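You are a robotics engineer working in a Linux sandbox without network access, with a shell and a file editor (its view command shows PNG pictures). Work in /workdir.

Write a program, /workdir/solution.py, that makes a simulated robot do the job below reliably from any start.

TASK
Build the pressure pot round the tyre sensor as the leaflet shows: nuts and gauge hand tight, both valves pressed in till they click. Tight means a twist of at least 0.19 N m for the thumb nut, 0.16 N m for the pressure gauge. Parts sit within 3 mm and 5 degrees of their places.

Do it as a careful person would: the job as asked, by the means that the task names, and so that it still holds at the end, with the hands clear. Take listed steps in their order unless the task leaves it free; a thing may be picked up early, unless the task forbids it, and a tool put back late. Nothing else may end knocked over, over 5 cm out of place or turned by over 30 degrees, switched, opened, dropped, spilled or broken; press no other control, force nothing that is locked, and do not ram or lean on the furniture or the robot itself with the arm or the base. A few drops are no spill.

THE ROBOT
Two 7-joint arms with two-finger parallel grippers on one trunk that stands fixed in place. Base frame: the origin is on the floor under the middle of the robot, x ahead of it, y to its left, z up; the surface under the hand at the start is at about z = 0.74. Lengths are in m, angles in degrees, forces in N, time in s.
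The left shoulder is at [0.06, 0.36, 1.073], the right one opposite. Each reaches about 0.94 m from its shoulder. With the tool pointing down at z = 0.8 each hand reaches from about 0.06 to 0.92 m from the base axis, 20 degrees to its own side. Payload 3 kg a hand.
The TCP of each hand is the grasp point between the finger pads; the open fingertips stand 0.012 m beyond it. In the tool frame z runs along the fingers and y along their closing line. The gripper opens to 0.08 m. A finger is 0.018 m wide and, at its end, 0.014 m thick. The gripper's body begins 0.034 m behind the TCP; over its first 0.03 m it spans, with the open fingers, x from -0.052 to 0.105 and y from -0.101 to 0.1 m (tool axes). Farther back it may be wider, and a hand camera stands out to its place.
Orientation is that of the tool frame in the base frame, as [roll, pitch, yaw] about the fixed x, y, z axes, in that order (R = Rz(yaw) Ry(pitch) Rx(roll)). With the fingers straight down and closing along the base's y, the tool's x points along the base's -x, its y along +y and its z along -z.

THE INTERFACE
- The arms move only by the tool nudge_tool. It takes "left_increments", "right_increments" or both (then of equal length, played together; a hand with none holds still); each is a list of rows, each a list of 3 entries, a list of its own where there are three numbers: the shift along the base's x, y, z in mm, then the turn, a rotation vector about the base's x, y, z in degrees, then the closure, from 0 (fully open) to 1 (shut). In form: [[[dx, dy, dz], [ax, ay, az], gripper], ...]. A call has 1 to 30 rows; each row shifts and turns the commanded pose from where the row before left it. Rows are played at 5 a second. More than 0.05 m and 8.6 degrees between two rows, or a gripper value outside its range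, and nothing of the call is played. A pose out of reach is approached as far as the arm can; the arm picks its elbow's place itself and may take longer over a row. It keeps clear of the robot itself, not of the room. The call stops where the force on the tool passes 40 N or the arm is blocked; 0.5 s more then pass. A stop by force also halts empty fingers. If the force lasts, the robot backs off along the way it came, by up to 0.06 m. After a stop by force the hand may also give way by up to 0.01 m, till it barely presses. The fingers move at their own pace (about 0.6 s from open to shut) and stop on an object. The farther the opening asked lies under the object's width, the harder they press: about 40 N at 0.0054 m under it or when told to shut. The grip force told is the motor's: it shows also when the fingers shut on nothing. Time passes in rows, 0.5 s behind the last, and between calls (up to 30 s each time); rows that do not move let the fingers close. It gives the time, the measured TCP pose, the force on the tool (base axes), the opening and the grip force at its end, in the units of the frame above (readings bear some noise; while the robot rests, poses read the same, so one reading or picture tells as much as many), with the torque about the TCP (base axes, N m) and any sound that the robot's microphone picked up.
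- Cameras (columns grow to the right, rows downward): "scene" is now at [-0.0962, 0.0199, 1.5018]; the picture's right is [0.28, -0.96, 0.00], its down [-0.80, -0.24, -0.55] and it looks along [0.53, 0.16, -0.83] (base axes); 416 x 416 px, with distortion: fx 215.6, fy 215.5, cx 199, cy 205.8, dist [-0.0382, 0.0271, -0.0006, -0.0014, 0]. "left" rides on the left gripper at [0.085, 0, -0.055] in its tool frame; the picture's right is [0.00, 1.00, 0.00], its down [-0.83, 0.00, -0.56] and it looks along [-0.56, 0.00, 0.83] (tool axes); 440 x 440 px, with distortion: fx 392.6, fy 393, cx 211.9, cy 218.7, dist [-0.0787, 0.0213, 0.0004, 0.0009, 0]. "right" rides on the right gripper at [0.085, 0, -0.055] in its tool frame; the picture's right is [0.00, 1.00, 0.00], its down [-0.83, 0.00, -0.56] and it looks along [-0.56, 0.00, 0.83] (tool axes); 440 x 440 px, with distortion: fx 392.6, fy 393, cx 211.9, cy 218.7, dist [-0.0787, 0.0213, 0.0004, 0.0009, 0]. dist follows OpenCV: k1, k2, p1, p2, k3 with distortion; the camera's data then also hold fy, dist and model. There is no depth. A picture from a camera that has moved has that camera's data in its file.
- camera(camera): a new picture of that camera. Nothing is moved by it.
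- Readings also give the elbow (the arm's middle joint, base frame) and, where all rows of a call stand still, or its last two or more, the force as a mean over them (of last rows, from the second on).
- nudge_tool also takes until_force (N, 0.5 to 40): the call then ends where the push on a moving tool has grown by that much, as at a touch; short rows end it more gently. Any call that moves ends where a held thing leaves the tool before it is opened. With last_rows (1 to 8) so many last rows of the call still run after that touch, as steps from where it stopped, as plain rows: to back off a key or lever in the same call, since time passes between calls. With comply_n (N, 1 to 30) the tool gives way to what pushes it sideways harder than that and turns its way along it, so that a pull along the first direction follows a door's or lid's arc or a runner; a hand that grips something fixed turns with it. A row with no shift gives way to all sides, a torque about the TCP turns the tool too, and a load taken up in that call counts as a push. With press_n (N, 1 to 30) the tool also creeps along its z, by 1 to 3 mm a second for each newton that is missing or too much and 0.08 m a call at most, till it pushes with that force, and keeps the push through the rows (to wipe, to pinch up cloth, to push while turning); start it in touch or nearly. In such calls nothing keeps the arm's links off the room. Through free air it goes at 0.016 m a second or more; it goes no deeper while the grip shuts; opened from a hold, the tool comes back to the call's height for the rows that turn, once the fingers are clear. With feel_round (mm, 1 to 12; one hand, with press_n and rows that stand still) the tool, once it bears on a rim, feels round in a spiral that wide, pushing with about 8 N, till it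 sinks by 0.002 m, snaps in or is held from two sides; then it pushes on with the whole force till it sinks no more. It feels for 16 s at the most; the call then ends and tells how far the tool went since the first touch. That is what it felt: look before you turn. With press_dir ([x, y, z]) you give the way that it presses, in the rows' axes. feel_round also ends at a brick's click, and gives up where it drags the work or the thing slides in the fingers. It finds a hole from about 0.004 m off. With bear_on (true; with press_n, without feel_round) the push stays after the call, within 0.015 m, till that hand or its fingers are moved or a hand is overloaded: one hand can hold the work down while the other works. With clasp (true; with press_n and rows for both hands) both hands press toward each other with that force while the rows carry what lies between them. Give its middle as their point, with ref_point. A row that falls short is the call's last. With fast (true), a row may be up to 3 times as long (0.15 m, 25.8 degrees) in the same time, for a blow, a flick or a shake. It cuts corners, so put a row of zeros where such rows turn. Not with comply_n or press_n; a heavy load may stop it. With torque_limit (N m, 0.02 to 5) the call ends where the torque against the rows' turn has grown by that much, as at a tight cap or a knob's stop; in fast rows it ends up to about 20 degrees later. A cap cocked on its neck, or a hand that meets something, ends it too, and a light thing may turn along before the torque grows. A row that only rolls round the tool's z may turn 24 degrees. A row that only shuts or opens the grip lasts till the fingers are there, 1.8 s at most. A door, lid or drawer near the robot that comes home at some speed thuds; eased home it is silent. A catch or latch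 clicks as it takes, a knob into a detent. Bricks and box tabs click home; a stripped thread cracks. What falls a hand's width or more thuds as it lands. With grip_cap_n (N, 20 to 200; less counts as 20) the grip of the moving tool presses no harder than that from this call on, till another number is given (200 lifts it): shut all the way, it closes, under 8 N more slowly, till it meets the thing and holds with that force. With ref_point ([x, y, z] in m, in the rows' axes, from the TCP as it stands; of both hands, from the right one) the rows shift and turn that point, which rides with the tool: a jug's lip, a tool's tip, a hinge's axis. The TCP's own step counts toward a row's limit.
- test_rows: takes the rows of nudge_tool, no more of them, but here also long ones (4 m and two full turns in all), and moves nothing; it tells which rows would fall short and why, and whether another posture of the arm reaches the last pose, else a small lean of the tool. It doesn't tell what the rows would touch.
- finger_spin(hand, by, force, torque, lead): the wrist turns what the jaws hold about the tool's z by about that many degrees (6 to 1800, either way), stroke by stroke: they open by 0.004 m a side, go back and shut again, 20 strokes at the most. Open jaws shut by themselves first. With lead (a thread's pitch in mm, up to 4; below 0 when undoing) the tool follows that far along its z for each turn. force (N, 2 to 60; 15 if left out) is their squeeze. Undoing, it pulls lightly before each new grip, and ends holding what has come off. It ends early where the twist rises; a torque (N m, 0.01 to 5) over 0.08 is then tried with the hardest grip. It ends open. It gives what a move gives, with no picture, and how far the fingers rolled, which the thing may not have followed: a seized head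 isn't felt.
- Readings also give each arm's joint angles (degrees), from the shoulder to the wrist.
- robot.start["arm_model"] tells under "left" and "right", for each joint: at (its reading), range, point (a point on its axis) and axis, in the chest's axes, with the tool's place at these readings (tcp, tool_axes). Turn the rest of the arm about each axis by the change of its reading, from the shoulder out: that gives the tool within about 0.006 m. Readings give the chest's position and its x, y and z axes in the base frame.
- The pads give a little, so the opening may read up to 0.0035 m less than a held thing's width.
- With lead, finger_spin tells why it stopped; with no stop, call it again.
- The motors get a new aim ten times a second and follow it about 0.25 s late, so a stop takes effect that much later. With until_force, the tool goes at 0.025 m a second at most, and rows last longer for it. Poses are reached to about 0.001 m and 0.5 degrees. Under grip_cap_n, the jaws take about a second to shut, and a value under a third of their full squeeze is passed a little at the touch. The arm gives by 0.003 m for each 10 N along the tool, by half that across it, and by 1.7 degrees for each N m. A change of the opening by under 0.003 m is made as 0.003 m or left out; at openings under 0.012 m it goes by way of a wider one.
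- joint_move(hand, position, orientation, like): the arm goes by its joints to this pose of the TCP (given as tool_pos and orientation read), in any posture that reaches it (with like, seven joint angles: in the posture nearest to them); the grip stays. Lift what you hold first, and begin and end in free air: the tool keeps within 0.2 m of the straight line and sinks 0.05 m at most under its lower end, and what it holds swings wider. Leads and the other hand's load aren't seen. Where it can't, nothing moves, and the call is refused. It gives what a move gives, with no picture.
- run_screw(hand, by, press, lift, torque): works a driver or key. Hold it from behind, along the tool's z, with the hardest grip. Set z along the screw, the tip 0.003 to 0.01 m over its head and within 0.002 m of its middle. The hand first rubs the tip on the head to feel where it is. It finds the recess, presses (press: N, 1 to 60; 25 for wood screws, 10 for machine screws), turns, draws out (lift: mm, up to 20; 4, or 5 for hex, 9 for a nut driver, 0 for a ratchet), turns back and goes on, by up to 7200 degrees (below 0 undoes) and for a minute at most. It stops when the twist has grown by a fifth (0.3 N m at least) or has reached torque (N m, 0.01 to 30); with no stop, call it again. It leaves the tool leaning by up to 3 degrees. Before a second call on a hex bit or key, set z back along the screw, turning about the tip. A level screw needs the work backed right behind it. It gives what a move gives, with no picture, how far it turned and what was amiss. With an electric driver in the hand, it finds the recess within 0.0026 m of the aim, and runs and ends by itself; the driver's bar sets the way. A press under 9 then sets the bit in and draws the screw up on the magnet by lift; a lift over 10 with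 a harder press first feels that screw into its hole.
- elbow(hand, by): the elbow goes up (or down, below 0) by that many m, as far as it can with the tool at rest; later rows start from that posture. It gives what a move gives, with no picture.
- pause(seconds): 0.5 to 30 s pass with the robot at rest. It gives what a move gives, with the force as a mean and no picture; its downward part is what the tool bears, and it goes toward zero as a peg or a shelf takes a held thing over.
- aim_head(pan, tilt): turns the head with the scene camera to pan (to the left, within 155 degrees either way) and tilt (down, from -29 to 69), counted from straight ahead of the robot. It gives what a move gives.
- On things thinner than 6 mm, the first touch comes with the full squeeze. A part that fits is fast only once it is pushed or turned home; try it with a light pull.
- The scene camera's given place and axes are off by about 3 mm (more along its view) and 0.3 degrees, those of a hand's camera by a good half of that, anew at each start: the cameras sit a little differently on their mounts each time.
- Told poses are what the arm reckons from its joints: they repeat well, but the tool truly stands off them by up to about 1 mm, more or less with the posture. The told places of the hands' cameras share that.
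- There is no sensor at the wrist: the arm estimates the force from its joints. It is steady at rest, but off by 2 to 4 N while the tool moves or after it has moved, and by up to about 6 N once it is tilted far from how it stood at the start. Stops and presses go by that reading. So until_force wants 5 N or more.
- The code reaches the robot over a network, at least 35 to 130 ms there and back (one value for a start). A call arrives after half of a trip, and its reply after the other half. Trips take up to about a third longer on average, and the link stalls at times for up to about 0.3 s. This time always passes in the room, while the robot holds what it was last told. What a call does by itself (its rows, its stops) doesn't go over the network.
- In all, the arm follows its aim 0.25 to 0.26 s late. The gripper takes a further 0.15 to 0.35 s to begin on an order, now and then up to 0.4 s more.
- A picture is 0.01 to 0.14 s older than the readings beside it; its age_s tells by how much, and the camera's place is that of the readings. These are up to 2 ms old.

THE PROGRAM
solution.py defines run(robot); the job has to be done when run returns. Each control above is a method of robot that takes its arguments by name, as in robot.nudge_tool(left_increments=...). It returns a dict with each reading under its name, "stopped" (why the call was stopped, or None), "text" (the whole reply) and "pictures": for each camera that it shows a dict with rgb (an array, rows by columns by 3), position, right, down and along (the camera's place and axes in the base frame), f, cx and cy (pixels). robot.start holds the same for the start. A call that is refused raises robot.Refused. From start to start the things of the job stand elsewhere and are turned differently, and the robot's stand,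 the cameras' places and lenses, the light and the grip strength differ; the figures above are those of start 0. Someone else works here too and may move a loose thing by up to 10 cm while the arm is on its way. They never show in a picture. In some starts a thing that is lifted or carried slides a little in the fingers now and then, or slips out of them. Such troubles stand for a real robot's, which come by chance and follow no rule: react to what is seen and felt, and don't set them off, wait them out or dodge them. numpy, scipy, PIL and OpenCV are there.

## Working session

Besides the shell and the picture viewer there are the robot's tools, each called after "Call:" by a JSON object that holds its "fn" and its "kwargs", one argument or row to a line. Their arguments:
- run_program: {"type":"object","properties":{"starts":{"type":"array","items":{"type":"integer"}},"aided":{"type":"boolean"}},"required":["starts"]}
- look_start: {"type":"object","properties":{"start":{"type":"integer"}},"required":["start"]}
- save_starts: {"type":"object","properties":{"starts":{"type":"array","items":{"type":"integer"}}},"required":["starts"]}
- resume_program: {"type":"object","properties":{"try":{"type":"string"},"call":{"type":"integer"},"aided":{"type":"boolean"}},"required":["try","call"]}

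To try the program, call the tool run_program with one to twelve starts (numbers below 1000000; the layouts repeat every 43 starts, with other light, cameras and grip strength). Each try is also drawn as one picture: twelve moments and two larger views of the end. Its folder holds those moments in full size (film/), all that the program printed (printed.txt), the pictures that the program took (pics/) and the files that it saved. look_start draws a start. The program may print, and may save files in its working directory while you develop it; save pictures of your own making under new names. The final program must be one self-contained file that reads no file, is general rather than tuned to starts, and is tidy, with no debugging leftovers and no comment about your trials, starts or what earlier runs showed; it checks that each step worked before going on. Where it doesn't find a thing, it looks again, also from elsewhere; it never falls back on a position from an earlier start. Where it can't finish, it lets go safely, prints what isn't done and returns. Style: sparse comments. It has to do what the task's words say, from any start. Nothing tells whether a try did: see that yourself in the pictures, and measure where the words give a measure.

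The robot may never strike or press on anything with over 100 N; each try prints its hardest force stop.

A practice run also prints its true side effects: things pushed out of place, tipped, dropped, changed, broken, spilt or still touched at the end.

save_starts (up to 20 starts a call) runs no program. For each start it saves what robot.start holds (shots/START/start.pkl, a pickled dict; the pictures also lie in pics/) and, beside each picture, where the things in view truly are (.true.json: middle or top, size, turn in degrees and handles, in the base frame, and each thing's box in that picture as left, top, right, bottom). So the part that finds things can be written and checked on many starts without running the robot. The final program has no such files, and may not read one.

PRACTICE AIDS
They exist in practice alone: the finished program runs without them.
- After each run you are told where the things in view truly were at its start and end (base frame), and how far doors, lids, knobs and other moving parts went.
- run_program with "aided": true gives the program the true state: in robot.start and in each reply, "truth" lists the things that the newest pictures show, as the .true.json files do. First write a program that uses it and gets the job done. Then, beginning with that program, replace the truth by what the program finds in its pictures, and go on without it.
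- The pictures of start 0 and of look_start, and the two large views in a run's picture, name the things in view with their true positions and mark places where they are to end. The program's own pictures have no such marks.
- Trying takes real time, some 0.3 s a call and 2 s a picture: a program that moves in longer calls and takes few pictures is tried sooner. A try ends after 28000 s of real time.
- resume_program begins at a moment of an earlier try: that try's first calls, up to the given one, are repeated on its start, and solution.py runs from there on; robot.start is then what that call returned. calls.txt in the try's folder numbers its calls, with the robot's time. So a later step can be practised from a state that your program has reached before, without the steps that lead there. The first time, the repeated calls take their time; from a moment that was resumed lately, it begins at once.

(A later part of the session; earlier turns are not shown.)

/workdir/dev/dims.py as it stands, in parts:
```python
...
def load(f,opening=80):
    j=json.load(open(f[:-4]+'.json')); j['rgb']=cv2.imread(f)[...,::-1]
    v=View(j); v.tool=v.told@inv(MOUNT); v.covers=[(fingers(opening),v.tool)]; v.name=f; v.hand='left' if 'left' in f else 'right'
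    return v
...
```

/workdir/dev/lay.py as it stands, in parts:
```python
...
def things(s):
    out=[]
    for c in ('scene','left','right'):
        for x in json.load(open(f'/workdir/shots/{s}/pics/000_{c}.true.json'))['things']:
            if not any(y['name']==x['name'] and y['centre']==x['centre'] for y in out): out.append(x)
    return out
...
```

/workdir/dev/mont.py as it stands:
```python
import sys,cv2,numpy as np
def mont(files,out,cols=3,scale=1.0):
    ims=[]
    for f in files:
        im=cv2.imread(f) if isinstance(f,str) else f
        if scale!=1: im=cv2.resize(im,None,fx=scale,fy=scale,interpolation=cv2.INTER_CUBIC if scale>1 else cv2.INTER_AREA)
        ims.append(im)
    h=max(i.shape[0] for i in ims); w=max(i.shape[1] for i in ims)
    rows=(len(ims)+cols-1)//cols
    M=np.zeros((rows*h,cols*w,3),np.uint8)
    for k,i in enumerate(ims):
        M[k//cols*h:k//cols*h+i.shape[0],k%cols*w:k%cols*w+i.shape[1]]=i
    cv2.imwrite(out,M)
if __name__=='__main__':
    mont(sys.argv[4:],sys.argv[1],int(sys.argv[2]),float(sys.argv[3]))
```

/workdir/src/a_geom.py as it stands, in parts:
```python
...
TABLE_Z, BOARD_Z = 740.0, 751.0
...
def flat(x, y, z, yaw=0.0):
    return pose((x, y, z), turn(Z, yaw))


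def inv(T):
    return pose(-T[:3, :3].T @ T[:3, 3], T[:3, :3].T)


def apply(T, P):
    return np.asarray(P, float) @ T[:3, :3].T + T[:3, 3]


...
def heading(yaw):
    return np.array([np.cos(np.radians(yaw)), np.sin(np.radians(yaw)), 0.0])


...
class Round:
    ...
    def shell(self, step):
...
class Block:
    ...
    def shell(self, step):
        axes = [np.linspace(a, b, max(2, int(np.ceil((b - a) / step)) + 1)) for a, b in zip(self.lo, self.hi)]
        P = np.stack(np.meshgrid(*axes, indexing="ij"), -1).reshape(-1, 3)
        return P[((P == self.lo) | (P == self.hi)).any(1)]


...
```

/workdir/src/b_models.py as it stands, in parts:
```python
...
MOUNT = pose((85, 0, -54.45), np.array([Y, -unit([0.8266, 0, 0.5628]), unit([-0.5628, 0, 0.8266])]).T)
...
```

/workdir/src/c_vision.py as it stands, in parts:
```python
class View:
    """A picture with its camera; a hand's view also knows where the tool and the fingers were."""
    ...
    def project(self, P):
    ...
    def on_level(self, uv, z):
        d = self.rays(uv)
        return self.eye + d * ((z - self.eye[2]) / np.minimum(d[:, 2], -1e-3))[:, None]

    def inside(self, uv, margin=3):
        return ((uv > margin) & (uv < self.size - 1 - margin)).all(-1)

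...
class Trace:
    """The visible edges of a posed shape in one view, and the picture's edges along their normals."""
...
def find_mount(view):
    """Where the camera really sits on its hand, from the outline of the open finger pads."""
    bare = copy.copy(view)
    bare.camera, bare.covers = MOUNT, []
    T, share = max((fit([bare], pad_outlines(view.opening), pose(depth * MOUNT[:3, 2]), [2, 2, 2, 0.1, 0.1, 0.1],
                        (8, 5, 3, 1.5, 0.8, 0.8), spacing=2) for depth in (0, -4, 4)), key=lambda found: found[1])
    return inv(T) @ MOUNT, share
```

```bash
cd /workdir
cat > dev/data.py <<'E'
import glob,json,sys,pickle,os,numpy as np,cv2
sys.path.insert(0,'/workdir/dev')
def source(skip=()):
    g={}
    for f in sorted(glob.glob('/workdir/src/*.py')):
        if not any(os.path.basename(f).startswith(k) for k in skip): exec(compile(open(f).read(),f,'exec'),g)
    return g
G=source(); globals().update({k:v for k,v in G.items() if not k.startswith('__')})
from lay import things
from mont import mont
RUNS=sorted(glob.glob('/workdir/runs/012_*')+glob.glob('/workdir/runs/013_*'))
KINDS={'pot base':'base','sealed tyre sensor':'sensor','rubber seal':'seal','pot tube':'tube','pot lid':'lid','thumb nut':'nut','pressure gauge':'gauge','filler valve':'filler valve','safety valve':'safety valve','thick washer':'washer'}
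def pic(f):
    d=json.load(open(f[:-4]+'.json')); d['rgb']=cv2.imread(f)[...,::-1].copy(); return d
class Run:
    def __init__(s,r):
        s.dir=r; s.start=int(r.split('start')[-1]); s.truth=json.load(open(r+'/truth.json'))
        for t in things(s.start%43):
            if not any(u['name']==t['name'] and np.linalg.norm(np.array(u['centre'])-t['centre'])<.005 for u in s.truth): s.truth.append(t)
        F=sorted(glob.glob(r+'/pics/*.png')); log=json.load(open(r+'/log.json'))
        s.scene0=View(pic(F[2])); s.scene=View(pic(F[3])); F=F[4:]; assert len(F)==len(log)
        cache=r+'/mounts.pkl'
        if os.path.exists(cache): s.mounts=pickle.load(open(cache,'rb'))
        else:
            s.mounts={}
            for h in('left','right'):
                M=[find_mount(View(pic(f),l[6],MOUNT)) for f,l in zip(F,log) if l[1]==h and l[0]=='survey']
                s.mounts[h]=max(M,key=lambda m:m[1])[0]; s.mounts[h+'all']=M
            pickle.dump(s.mounts,open(cache,'wb'))
        s.views=[]
        for f,l in zip(F,log):
            v=View(pic(f),l[6],s.mounts[l[1]]); v.tag=l[0]; v.hand=l[1]; v.file=f; s.views.append(v)
        b=[t for t in s.truth if 'board' in t['name']][0]; s.board=flat(b['centre'][0]*1000,b['centre'][1]*1000,BOARD_Z,b['yaw']+90)
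    def of(s,kind): return [t for t in s.truth if KINDS.get(t['name'])==kind]
def bgr(v,gain=1): return np.clip(v.rgb[...,::-1]*gain,0,255).astype(np.uint8)
def overlay(v,shape,T,half=None,size=300,covers=()):
    c=v.project(apply(T,shell(shape,8))); lo,hi=c.min(0),c.max(0); mid=(lo+hi)/2; half=half or max(hi-lo)*.65
    k=size/(2*half); A=np.array([[k,0,size/2-k*mid[0]],[0,k,size/2-k*mid[1]]])
    im=cv2.warpAffine(v.rgb[...,::-1],A,(size,size),flags=cv2.INTER_CUBIC); im=np.clip(im*110/max(np.median(im),20),0,255).astype(np.uint8).copy()
    for u in Trace(v,shape,T,3,covers,2.5).uv: cv2.circle(im,tuple(np.round((A@np.r_[u,1])*8).astype(int)),6,(0,255,0),-1,cv2.LINE_AA,3)
    return im
E
cd dev; python3 - <<'E'
from data import *
ims=[]
for r in RUNS:
    R=Run(r); ims.append(bgr(R.scene)[60:330,30:390])
    for h in('left','right'):
        M=R.mounts[h+'all']; P=np.array([m[0][:3,3] for m in M]); print(R.start,h,np.round([m[1] for m in M],2),np.round(P.mean(0)-MOUNT[:3,3],1),np.round(P.std(0),2))
mont(ims,'../v/m1.png',4)
E
```

```text
3 left [0.86 0.93 0.94 0.94] [0.7 1.8 0.4] [0.01 0.01 0.02]
3 right [0.91 0.93 0.86 0.9 ] [-1.4  0.5  2.3] [0.01 0.01 0.01]
38 left [0.93 0.94 0.94 0.93] [-1.   0.5  1.1] [0.   0.01 0.01]
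38 right [0.9  0.9  0.89 0.8 ] [-1.8 -0.3  0.5] [0.01 0.01 0.  ]
48 left [0.95 0.95 0.95 0.95] [-2.2 -0.6 -0.5] [0.01 0.01 0.01]
48 right [0.89 0.9  0.84 0.92] [-1.2  0.2  2.7] [0.02 0.01 0.02]
50 left [0.91 0.89 0.9  0.85] [ 1.2  1.5 -5.2] [0.01 0.01 0.02]
50 right [0.92 0.92 0.91 0.82] [ 1.5  0.8 -1.8] [0.02 0.03 0.01]
53 left [0.95 0.91 0.94 0.93] [-0.5  0.6  2.5] [0.02 0.02 0.02]
53 right [0.91 0.93 0.88 0.88] [-3.7  1.   1.7] [0.01 0.01 0.01]
54 left [0.92 0.93 0.94 0.93] [ 0.7  0.8 -1.8] [0.01 0.01 0.01]
54 right [0.92 0.86 0.89 0.91] [ 1.8 -0.7 -2.7] [0.02 0.01 0.02]
56 left [0.95 0.94 0.95 0.95] [ 0.3  0.7 -0.4] [0.01 0.01 0.01]
56 right [0.9  0.92 0.86 0.92] [ 0.2 -1.6 -2.9] [0.01 0.   0.01]
59 left [0.94 0.92 0.94 0.95] [ 0.9  0.2 -1.3] [0.01 0.01 0.01]
59 right [0.92 0.93 0.91 0.92] [ 0.1 -0.8 -1.3] [0.01 0.   0.  ]
61 left [0.94 0.91 0.94 0.94] [ 2.7  0.1 -3.2] [0.01 0.01 0.01]
61 right [0.92 0.91 0.83 0.92] [-1.1  2.2  2.8] [0.01 0.02 0.02]
65 left [0.9  0.87 0.89 0.93] [-0.4  1.7  1.5] [0.01 0.01 0.02]
65 right [0.91 0.93 0.89 0.92] [ 0.2  0.4 -1.6] [0.01 0.01 0.01]
76 left [0.93 0.88 0.94 0.94] [-3.6 -1.4  3.2] [0.01 0.01 0.01]
76 right [0.91 0.87 0.84 0.9 ] [-0.4  1.9  2.5] [0.01 0.01 0.01]
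80 left [0.92 0.89 0.93 0.92] [ 1.1  0.  -0.1] [0.01 0.01 0.  ]
80 right [0.9  0.9  0.93 0.9 ] [-1.1  0.6 -0.1] [0.01 0.01 0.  ]
83 left [0.92 0.9  0.9  0.94] [ 1.5  0.6 -0.9] [0.01 0.01 0.01]
83 right [0.91 0.88 0.91 0.92] [-2.  -0.3  2. ] [0.01 0.   0.01]
84 left [0.92 0.92 0.92 0.93] [ 2.4 -1.  -3.2] [0.01 0.01 0.01]
84 right [0.91 0.92 0.84 0.88] [ 0.1 -0.3  0.2] [0.02 0.02 0.02]
```

View /workdir/v/m1.png

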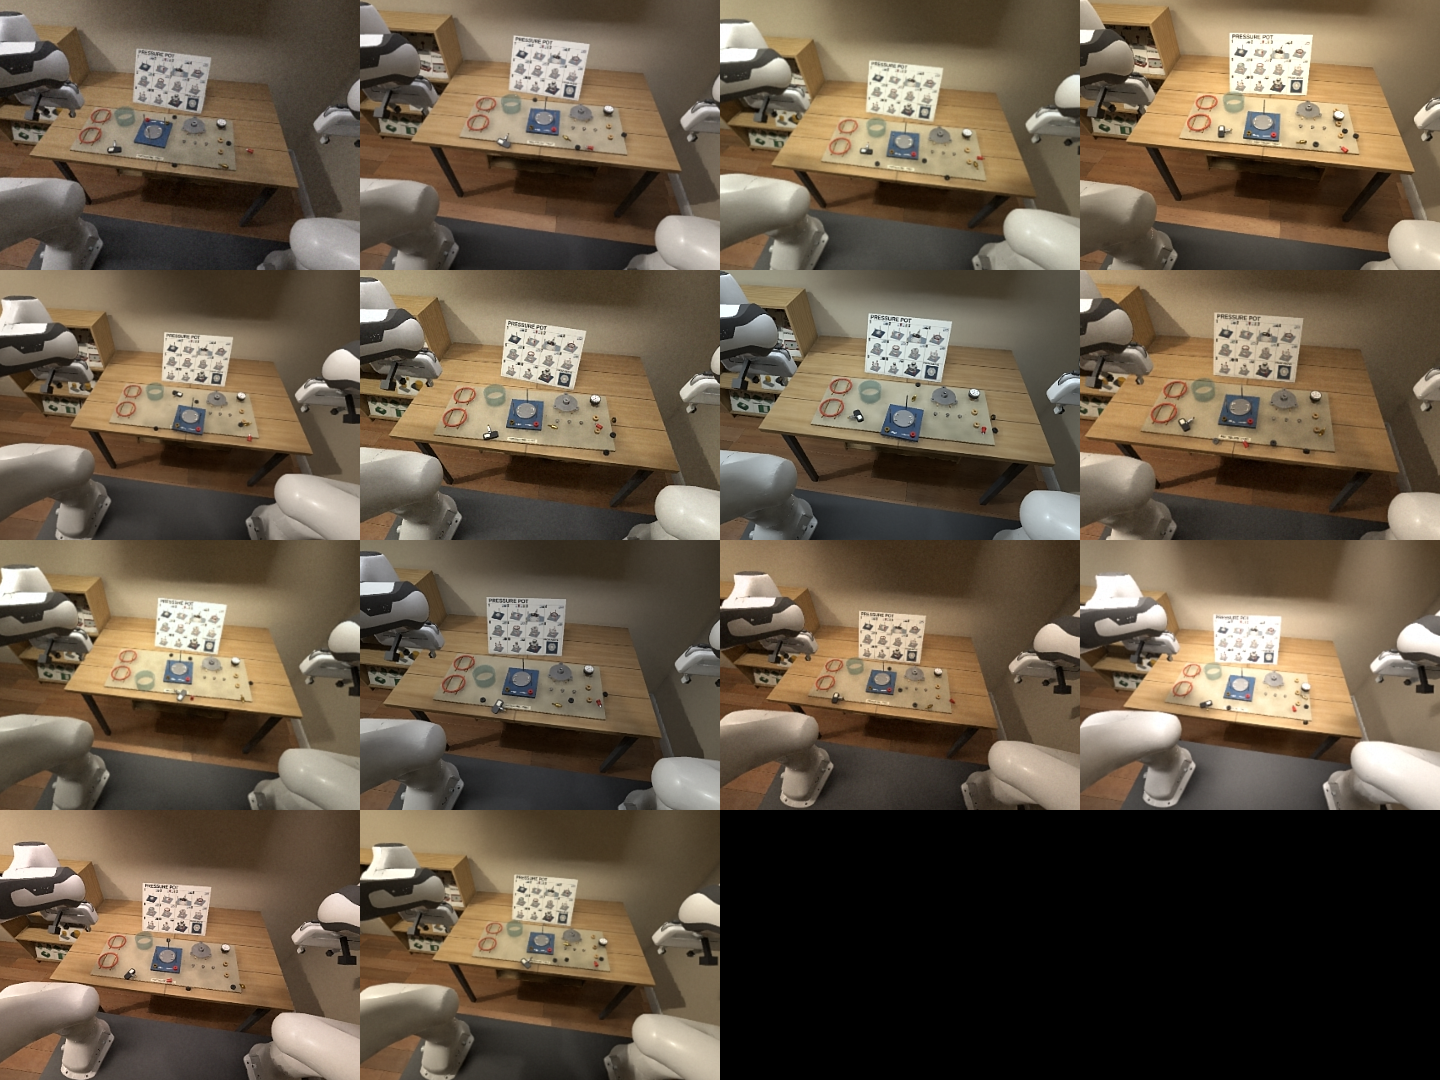

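```bash
cd /workdir/dev; python3 - <<'E'
from data import *
def chroma(v):
    L=np.log(cv2.GaussianBlur(v.rgb,(0,0),1.0)+4); return L[...,0]-L[...,1],L[...,2]-L[...,1],L[...,1]
uv=np.stack(np.meshgrid(np.arange(4,440,8),np.arange(4,330,8)),-1).reshape(-1,2)
for r in RUNS[:14:2]:
    R=Run(r)
    for h in('left','right'):
        o=[];w=[]
        for v in R.views:
            if v.hand!=h: continue
            a,b,l=chroma(v); p=apply(inv(R.board),v.on_level(uv,BOARD_Z)); on=(abs(p[:,0])<160)&(abs(p[:,1])<395); off=~((abs(p[:,0])<170)&(abs(p[:,1])<405))&(abs(p[:,0])<210)&(abs(p[:,1])<480)
            if on.sum()>300: o.append([np.median(c[uv[on,1],uv[on,0]]) for c in(a,b,l)])
            if off.sum()>100: w.append([np.median(c[uv[off,1],uv[off,0]]) for c in(a,b,l)])
        o=np.array(o);w=np.array(w); print(R.start,h,'board',np.round(np.median(o,0),2),np.round(o.std(0),3),'wood-board',np.round(np.median(w,0)-np.median(o,0),2),np.round(w.std(0),3))
# false colour
ims=[]
for r in (RUNS[0],RUNS[5],RUNS[9]):
    R=Run(r)
    for v in [R.views[k] for k in (0,2,5,6)]:
        a,b,l=chroma(v); p=apply(inv(R.board),v.on_level(uv,BOARD_Z)); on=(abs(p[:,0])<160)&(abs(p[:,1])<395)
        a0,b0=[np.median(c[uv[on,1],uv[on,0]]) for c in(a,b)]
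        im=np.clip(128*np.exp(1.3*np.stack([b-b0,0*a,a-a0],-1)),0,255).astype(np.uint8); ims.append(im)
mont(ims,'../v/m1.png',4,.8)
E
```

```text
3 left board [ 0.09 -0.16  4.65] [0.009 0.012 0.18 ] wood-board [ 0.12 -0.11 -0.01] [0.011 0.025 0.151]
3 right board [ 0.08 -0.14  4.66] [0.011 0.016 0.254] wood-board [ 0.13 -0.13 -0.23] [0.02  0.039 0.249]
48 left board [ 0.1  -0.25  4.93] [0.007 0.009 0.141] wood-board [ 0.1  -0.1   0.07] [0.014 0.024 0.182]
48 right board [ 0.06 -0.22  4.7 ] [0.009 0.01  0.22 ] wood-board [ 0.13 -0.14 -0.15] [0.014 0.023 0.284]
53 left board [ 0.11 -0.24  4.74] [0.02  0.046 0.204] wood-board [ 0.11 -0.12  0.02] [0.014 0.028 0.161]
53 right board [ 0.08 -0.22  4.76] [0.009 0.011 0.224] wood-board [ 0.13 -0.13 -0.15] [0.011 0.029 0.113]
56 left board [ 0.09 -0.18  4.71] [0.021 0.046 0.137] wood-board [ 0.11 -0.1  -0.08] [0.013 0.028 0.237]
56 right board [ 0.07 -0.17  4.7 ] [0.008 0.008 0.165] wood-board [ 0.13 -0.13 -0.2 ] [0.009 0.015 0.205]
61 left board [ 0.14 -0.27  5.07] [0.006 0.011 0.289] wood-board [ 0.11 -0.13 -0.04] [0.018 0.025 0.233]
61 right board [ 0.12 -0.25  5.11] [0.01  0.015 0.243] wood-board [ 0.12 -0.13 -0.22] [0.022 0.036 0.25 ]
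76 left board [ 0.12 -0.29  4.65] [0.009 0.01  0.159] wood-board [ 0.11 -0.1   0.02] [0.009 0.021 0.185]
76 right board [ 0.12 -0.29  4.68] [0.009 0.011 0.221] wood-board [ 0.12 -0.12 -0.08] [0.02  0.027 0.173]
83 left board [ 0.12 -0.2   4.84] [0.01  0.014 0.174] wood-board [ 0.11 -0.12 -0.05] [0.022 0.025 0.165]
83 right board [ 0.07 -0.17  4.97] [0.009 0.012 0.195] wood-board [ 0.14 -0.13 -0.28] [0.019 0.028 0.201]
```

View /workdir/v/m1.png

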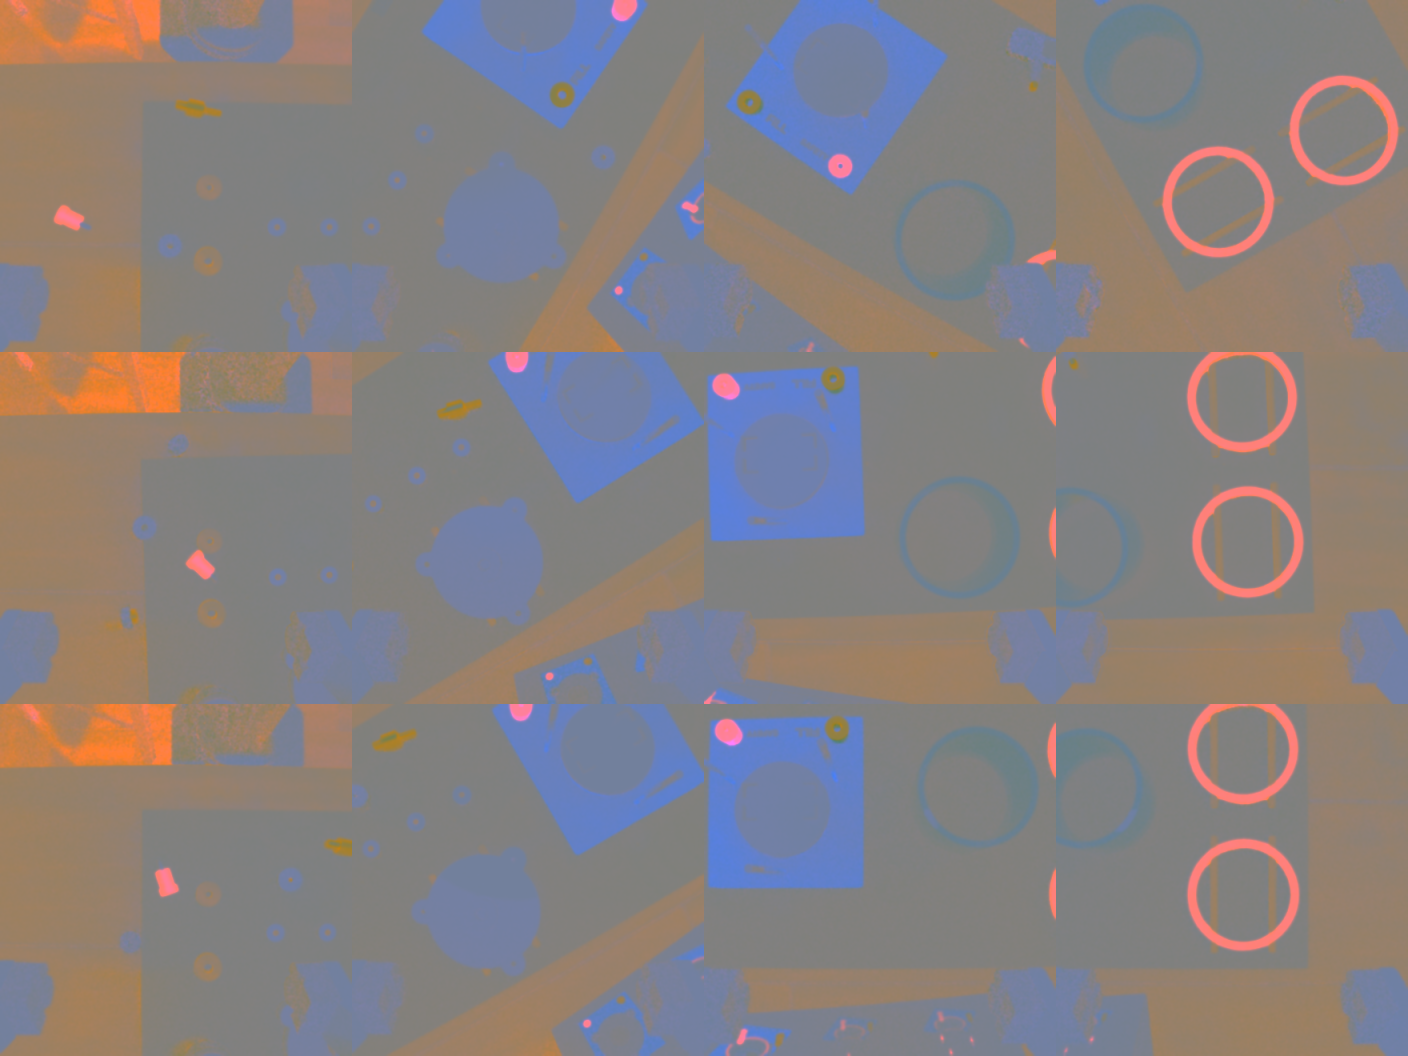

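```bash
cd /workdir/dev; python3 - <<'E'
from data import *
import collections
def chroma(v):
    L=np.log(cv2.GaussianBlur(v.rgb,(0,0),1.0)+2); return np.stack([L[...,0]-L[...,1],L[...,2]-L[...,1],L[...,1]],-1)
uv=np.stack(np.meshgrid(np.arange(4,440,8),np.arange(4,330,8)),-1).reshape(-1,2)
D=collections.defaultdict(list)
for r in RUNS:
    R=Run(r)
    for v in R.views:
        c=chroma(v); p=apply(inv(R.board),v.on_level(uv,BOARD_Z)); on=(abs(p[:,0])<160)&(abs(p[:,1])<395)
        if on.sum()<500 or v.tag in('base','lid'): continue
        c=c-np.median(c[uv[on,1],uv[on,0]],0)
        def s(name,P):
            P=np.array(P).reshape(-1,3); u=v.project(P); k=v.inside(u)&(u[:,1]<320)
            if k.any(): u=u[k].round().astype(int); D[name].append(np.median(c[u[:,1],u[:,0]],0))
        ring=lambda t,r,dz:[np.array(t['centre'])*1000+r*heading(a)+dz*Z for a in range(0,360,30)]
        for t in R.of('seal'): s('seal',ring(t,52.5,2))
        for t in R.of('tube'): s('tube rim',ring(t,51.5,27)); s('tube wall',ring(t,51.5,0))
        for t in R.of('lid'): s('lid',ring(t,38,-6))
        for t in R.of('washer'): s('washer',ring(t,6.3,1.5))
        for t in R.of('gauge'): s('gauge face',ring(t,12,20))
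        for t in R.of('nut'): 
            if t['tilt']<3:s('nut',ring(t,8,7))
        for t in R.of('sensor'): s('sensor',ring(t,3,0))
        for t in R.of('filler valve'): s('brass',ring(t,2,0))
        for t in R.of('safety valve'): s('red',ring(t,2,0))
        for t in R.of('base'): s('blue',ring(t,70,-40)); s('disc',ring(t,20,-30))
        s('holder',apply(R.board,[[-75+9,-330,14],[-75-9,-330,14],[9,-330,14],[-9,-330,14]]))
        s('table',apply(R.board,[[-190,y,-11] for y in range(-400,400,50)]+[[x,-440,-11] for x in range(-150,150,50)]))
for k,v in D.items():
    v=np.array(v); print(f'{k:10}',len(v),*[np.round(np.percentile(v[:,j],[2,10,50,90,98]),2) for j in range(3)])
E
```

```text
washer     133 [-0.12 -0.1  -0.07 -0.05 -0.02] [0.1  0.16 0.19 0.23 0.26] [-0.37 -0.05  0.42  0.6   0.7 ]
nut        162 [-0.1  -0.09 -0.07 -0.04  0.01] [0.07 0.13 0.19 0.21 0.23] [-1.76 -1.46 -0.79 -0.42 -0.25]
brass      73 [-0.07 -0.    0.13  0.23  0.27] [-1.23 -1.04 -0.62 -0.22 -0.08] [-0.93 -0.7  -0.02  0.46  0.65]
red        64 [0.57 0.69 0.91 1.26 1.31] [-0.16 -0.07  0.1   0.15  0.16] [-1.7  -1.49 -0.84 -0.53 -0.42]
holder     101 [0.07 0.08 0.11 0.18 0.22] [-0.46 -0.32 -0.13 -0.08 -0.06] [-0.81 -0.41  0.04  0.17  0.38]
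table      227 [0.08 0.09 0.12 0.15 0.17] [-0.24 -0.18 -0.13 -0.08 -0.05] [-0.66 -0.35 -0.06  0.12  0.28]
lid        47 [-0.12 -0.1  -0.08 -0.06 -0.03] [0.13 0.16 0.19 0.22 0.25] [-0.27  0.07  0.4   0.56  0.62]
gauge face 45 [-0.11 -0.08 -0.06 -0.05 -0.03] [0.1  0.13 0.16 0.18 0.22] [-0.1   0.13  0.32  0.45  0.49]
blue       99 [-0.34 -0.3  -0.22 -0.18 -0.17] [0.31 0.33 0.37 0.43 0.46] [-0.74 -0.46 -0.26 -0.14 -0.05]
disc       54 [-0.12 -0.11 -0.09 -0.07 -0.07] [0.16 0.17 0.2  0.24 0.26] [0.33 0.38 0.54 0.77 0.84]
seal       139 [0.71 0.72 0.76 0.79 0.8 ] [-0.09 -0.07 -0.04 -0.02 -0.02] [-0.87 -0.74 -0.66 -0.42 -0.35]
sensor     65 [-0.09 -0.08 -0.05 -0.03  0.  ] [0.1  0.12 0.16 0.18 0.22] [-1.28 -1.02 -0.65 -0.34 -0.05]
tube rim   69 [-0.18 -0.16 -0.15 -0.13 -0.12] [0.08 0.09 0.11 0.12 0.14] [-0.22 -0.12 -0.05  0.06  0.21]
tube wall  80 [-0.15 -0.12 -0.1  -0.06 -0.05] [-0.01  0.01  0.04  0.06  0.08] [-0.26 -0.21 -0.1   0.02  0.1 ]
```

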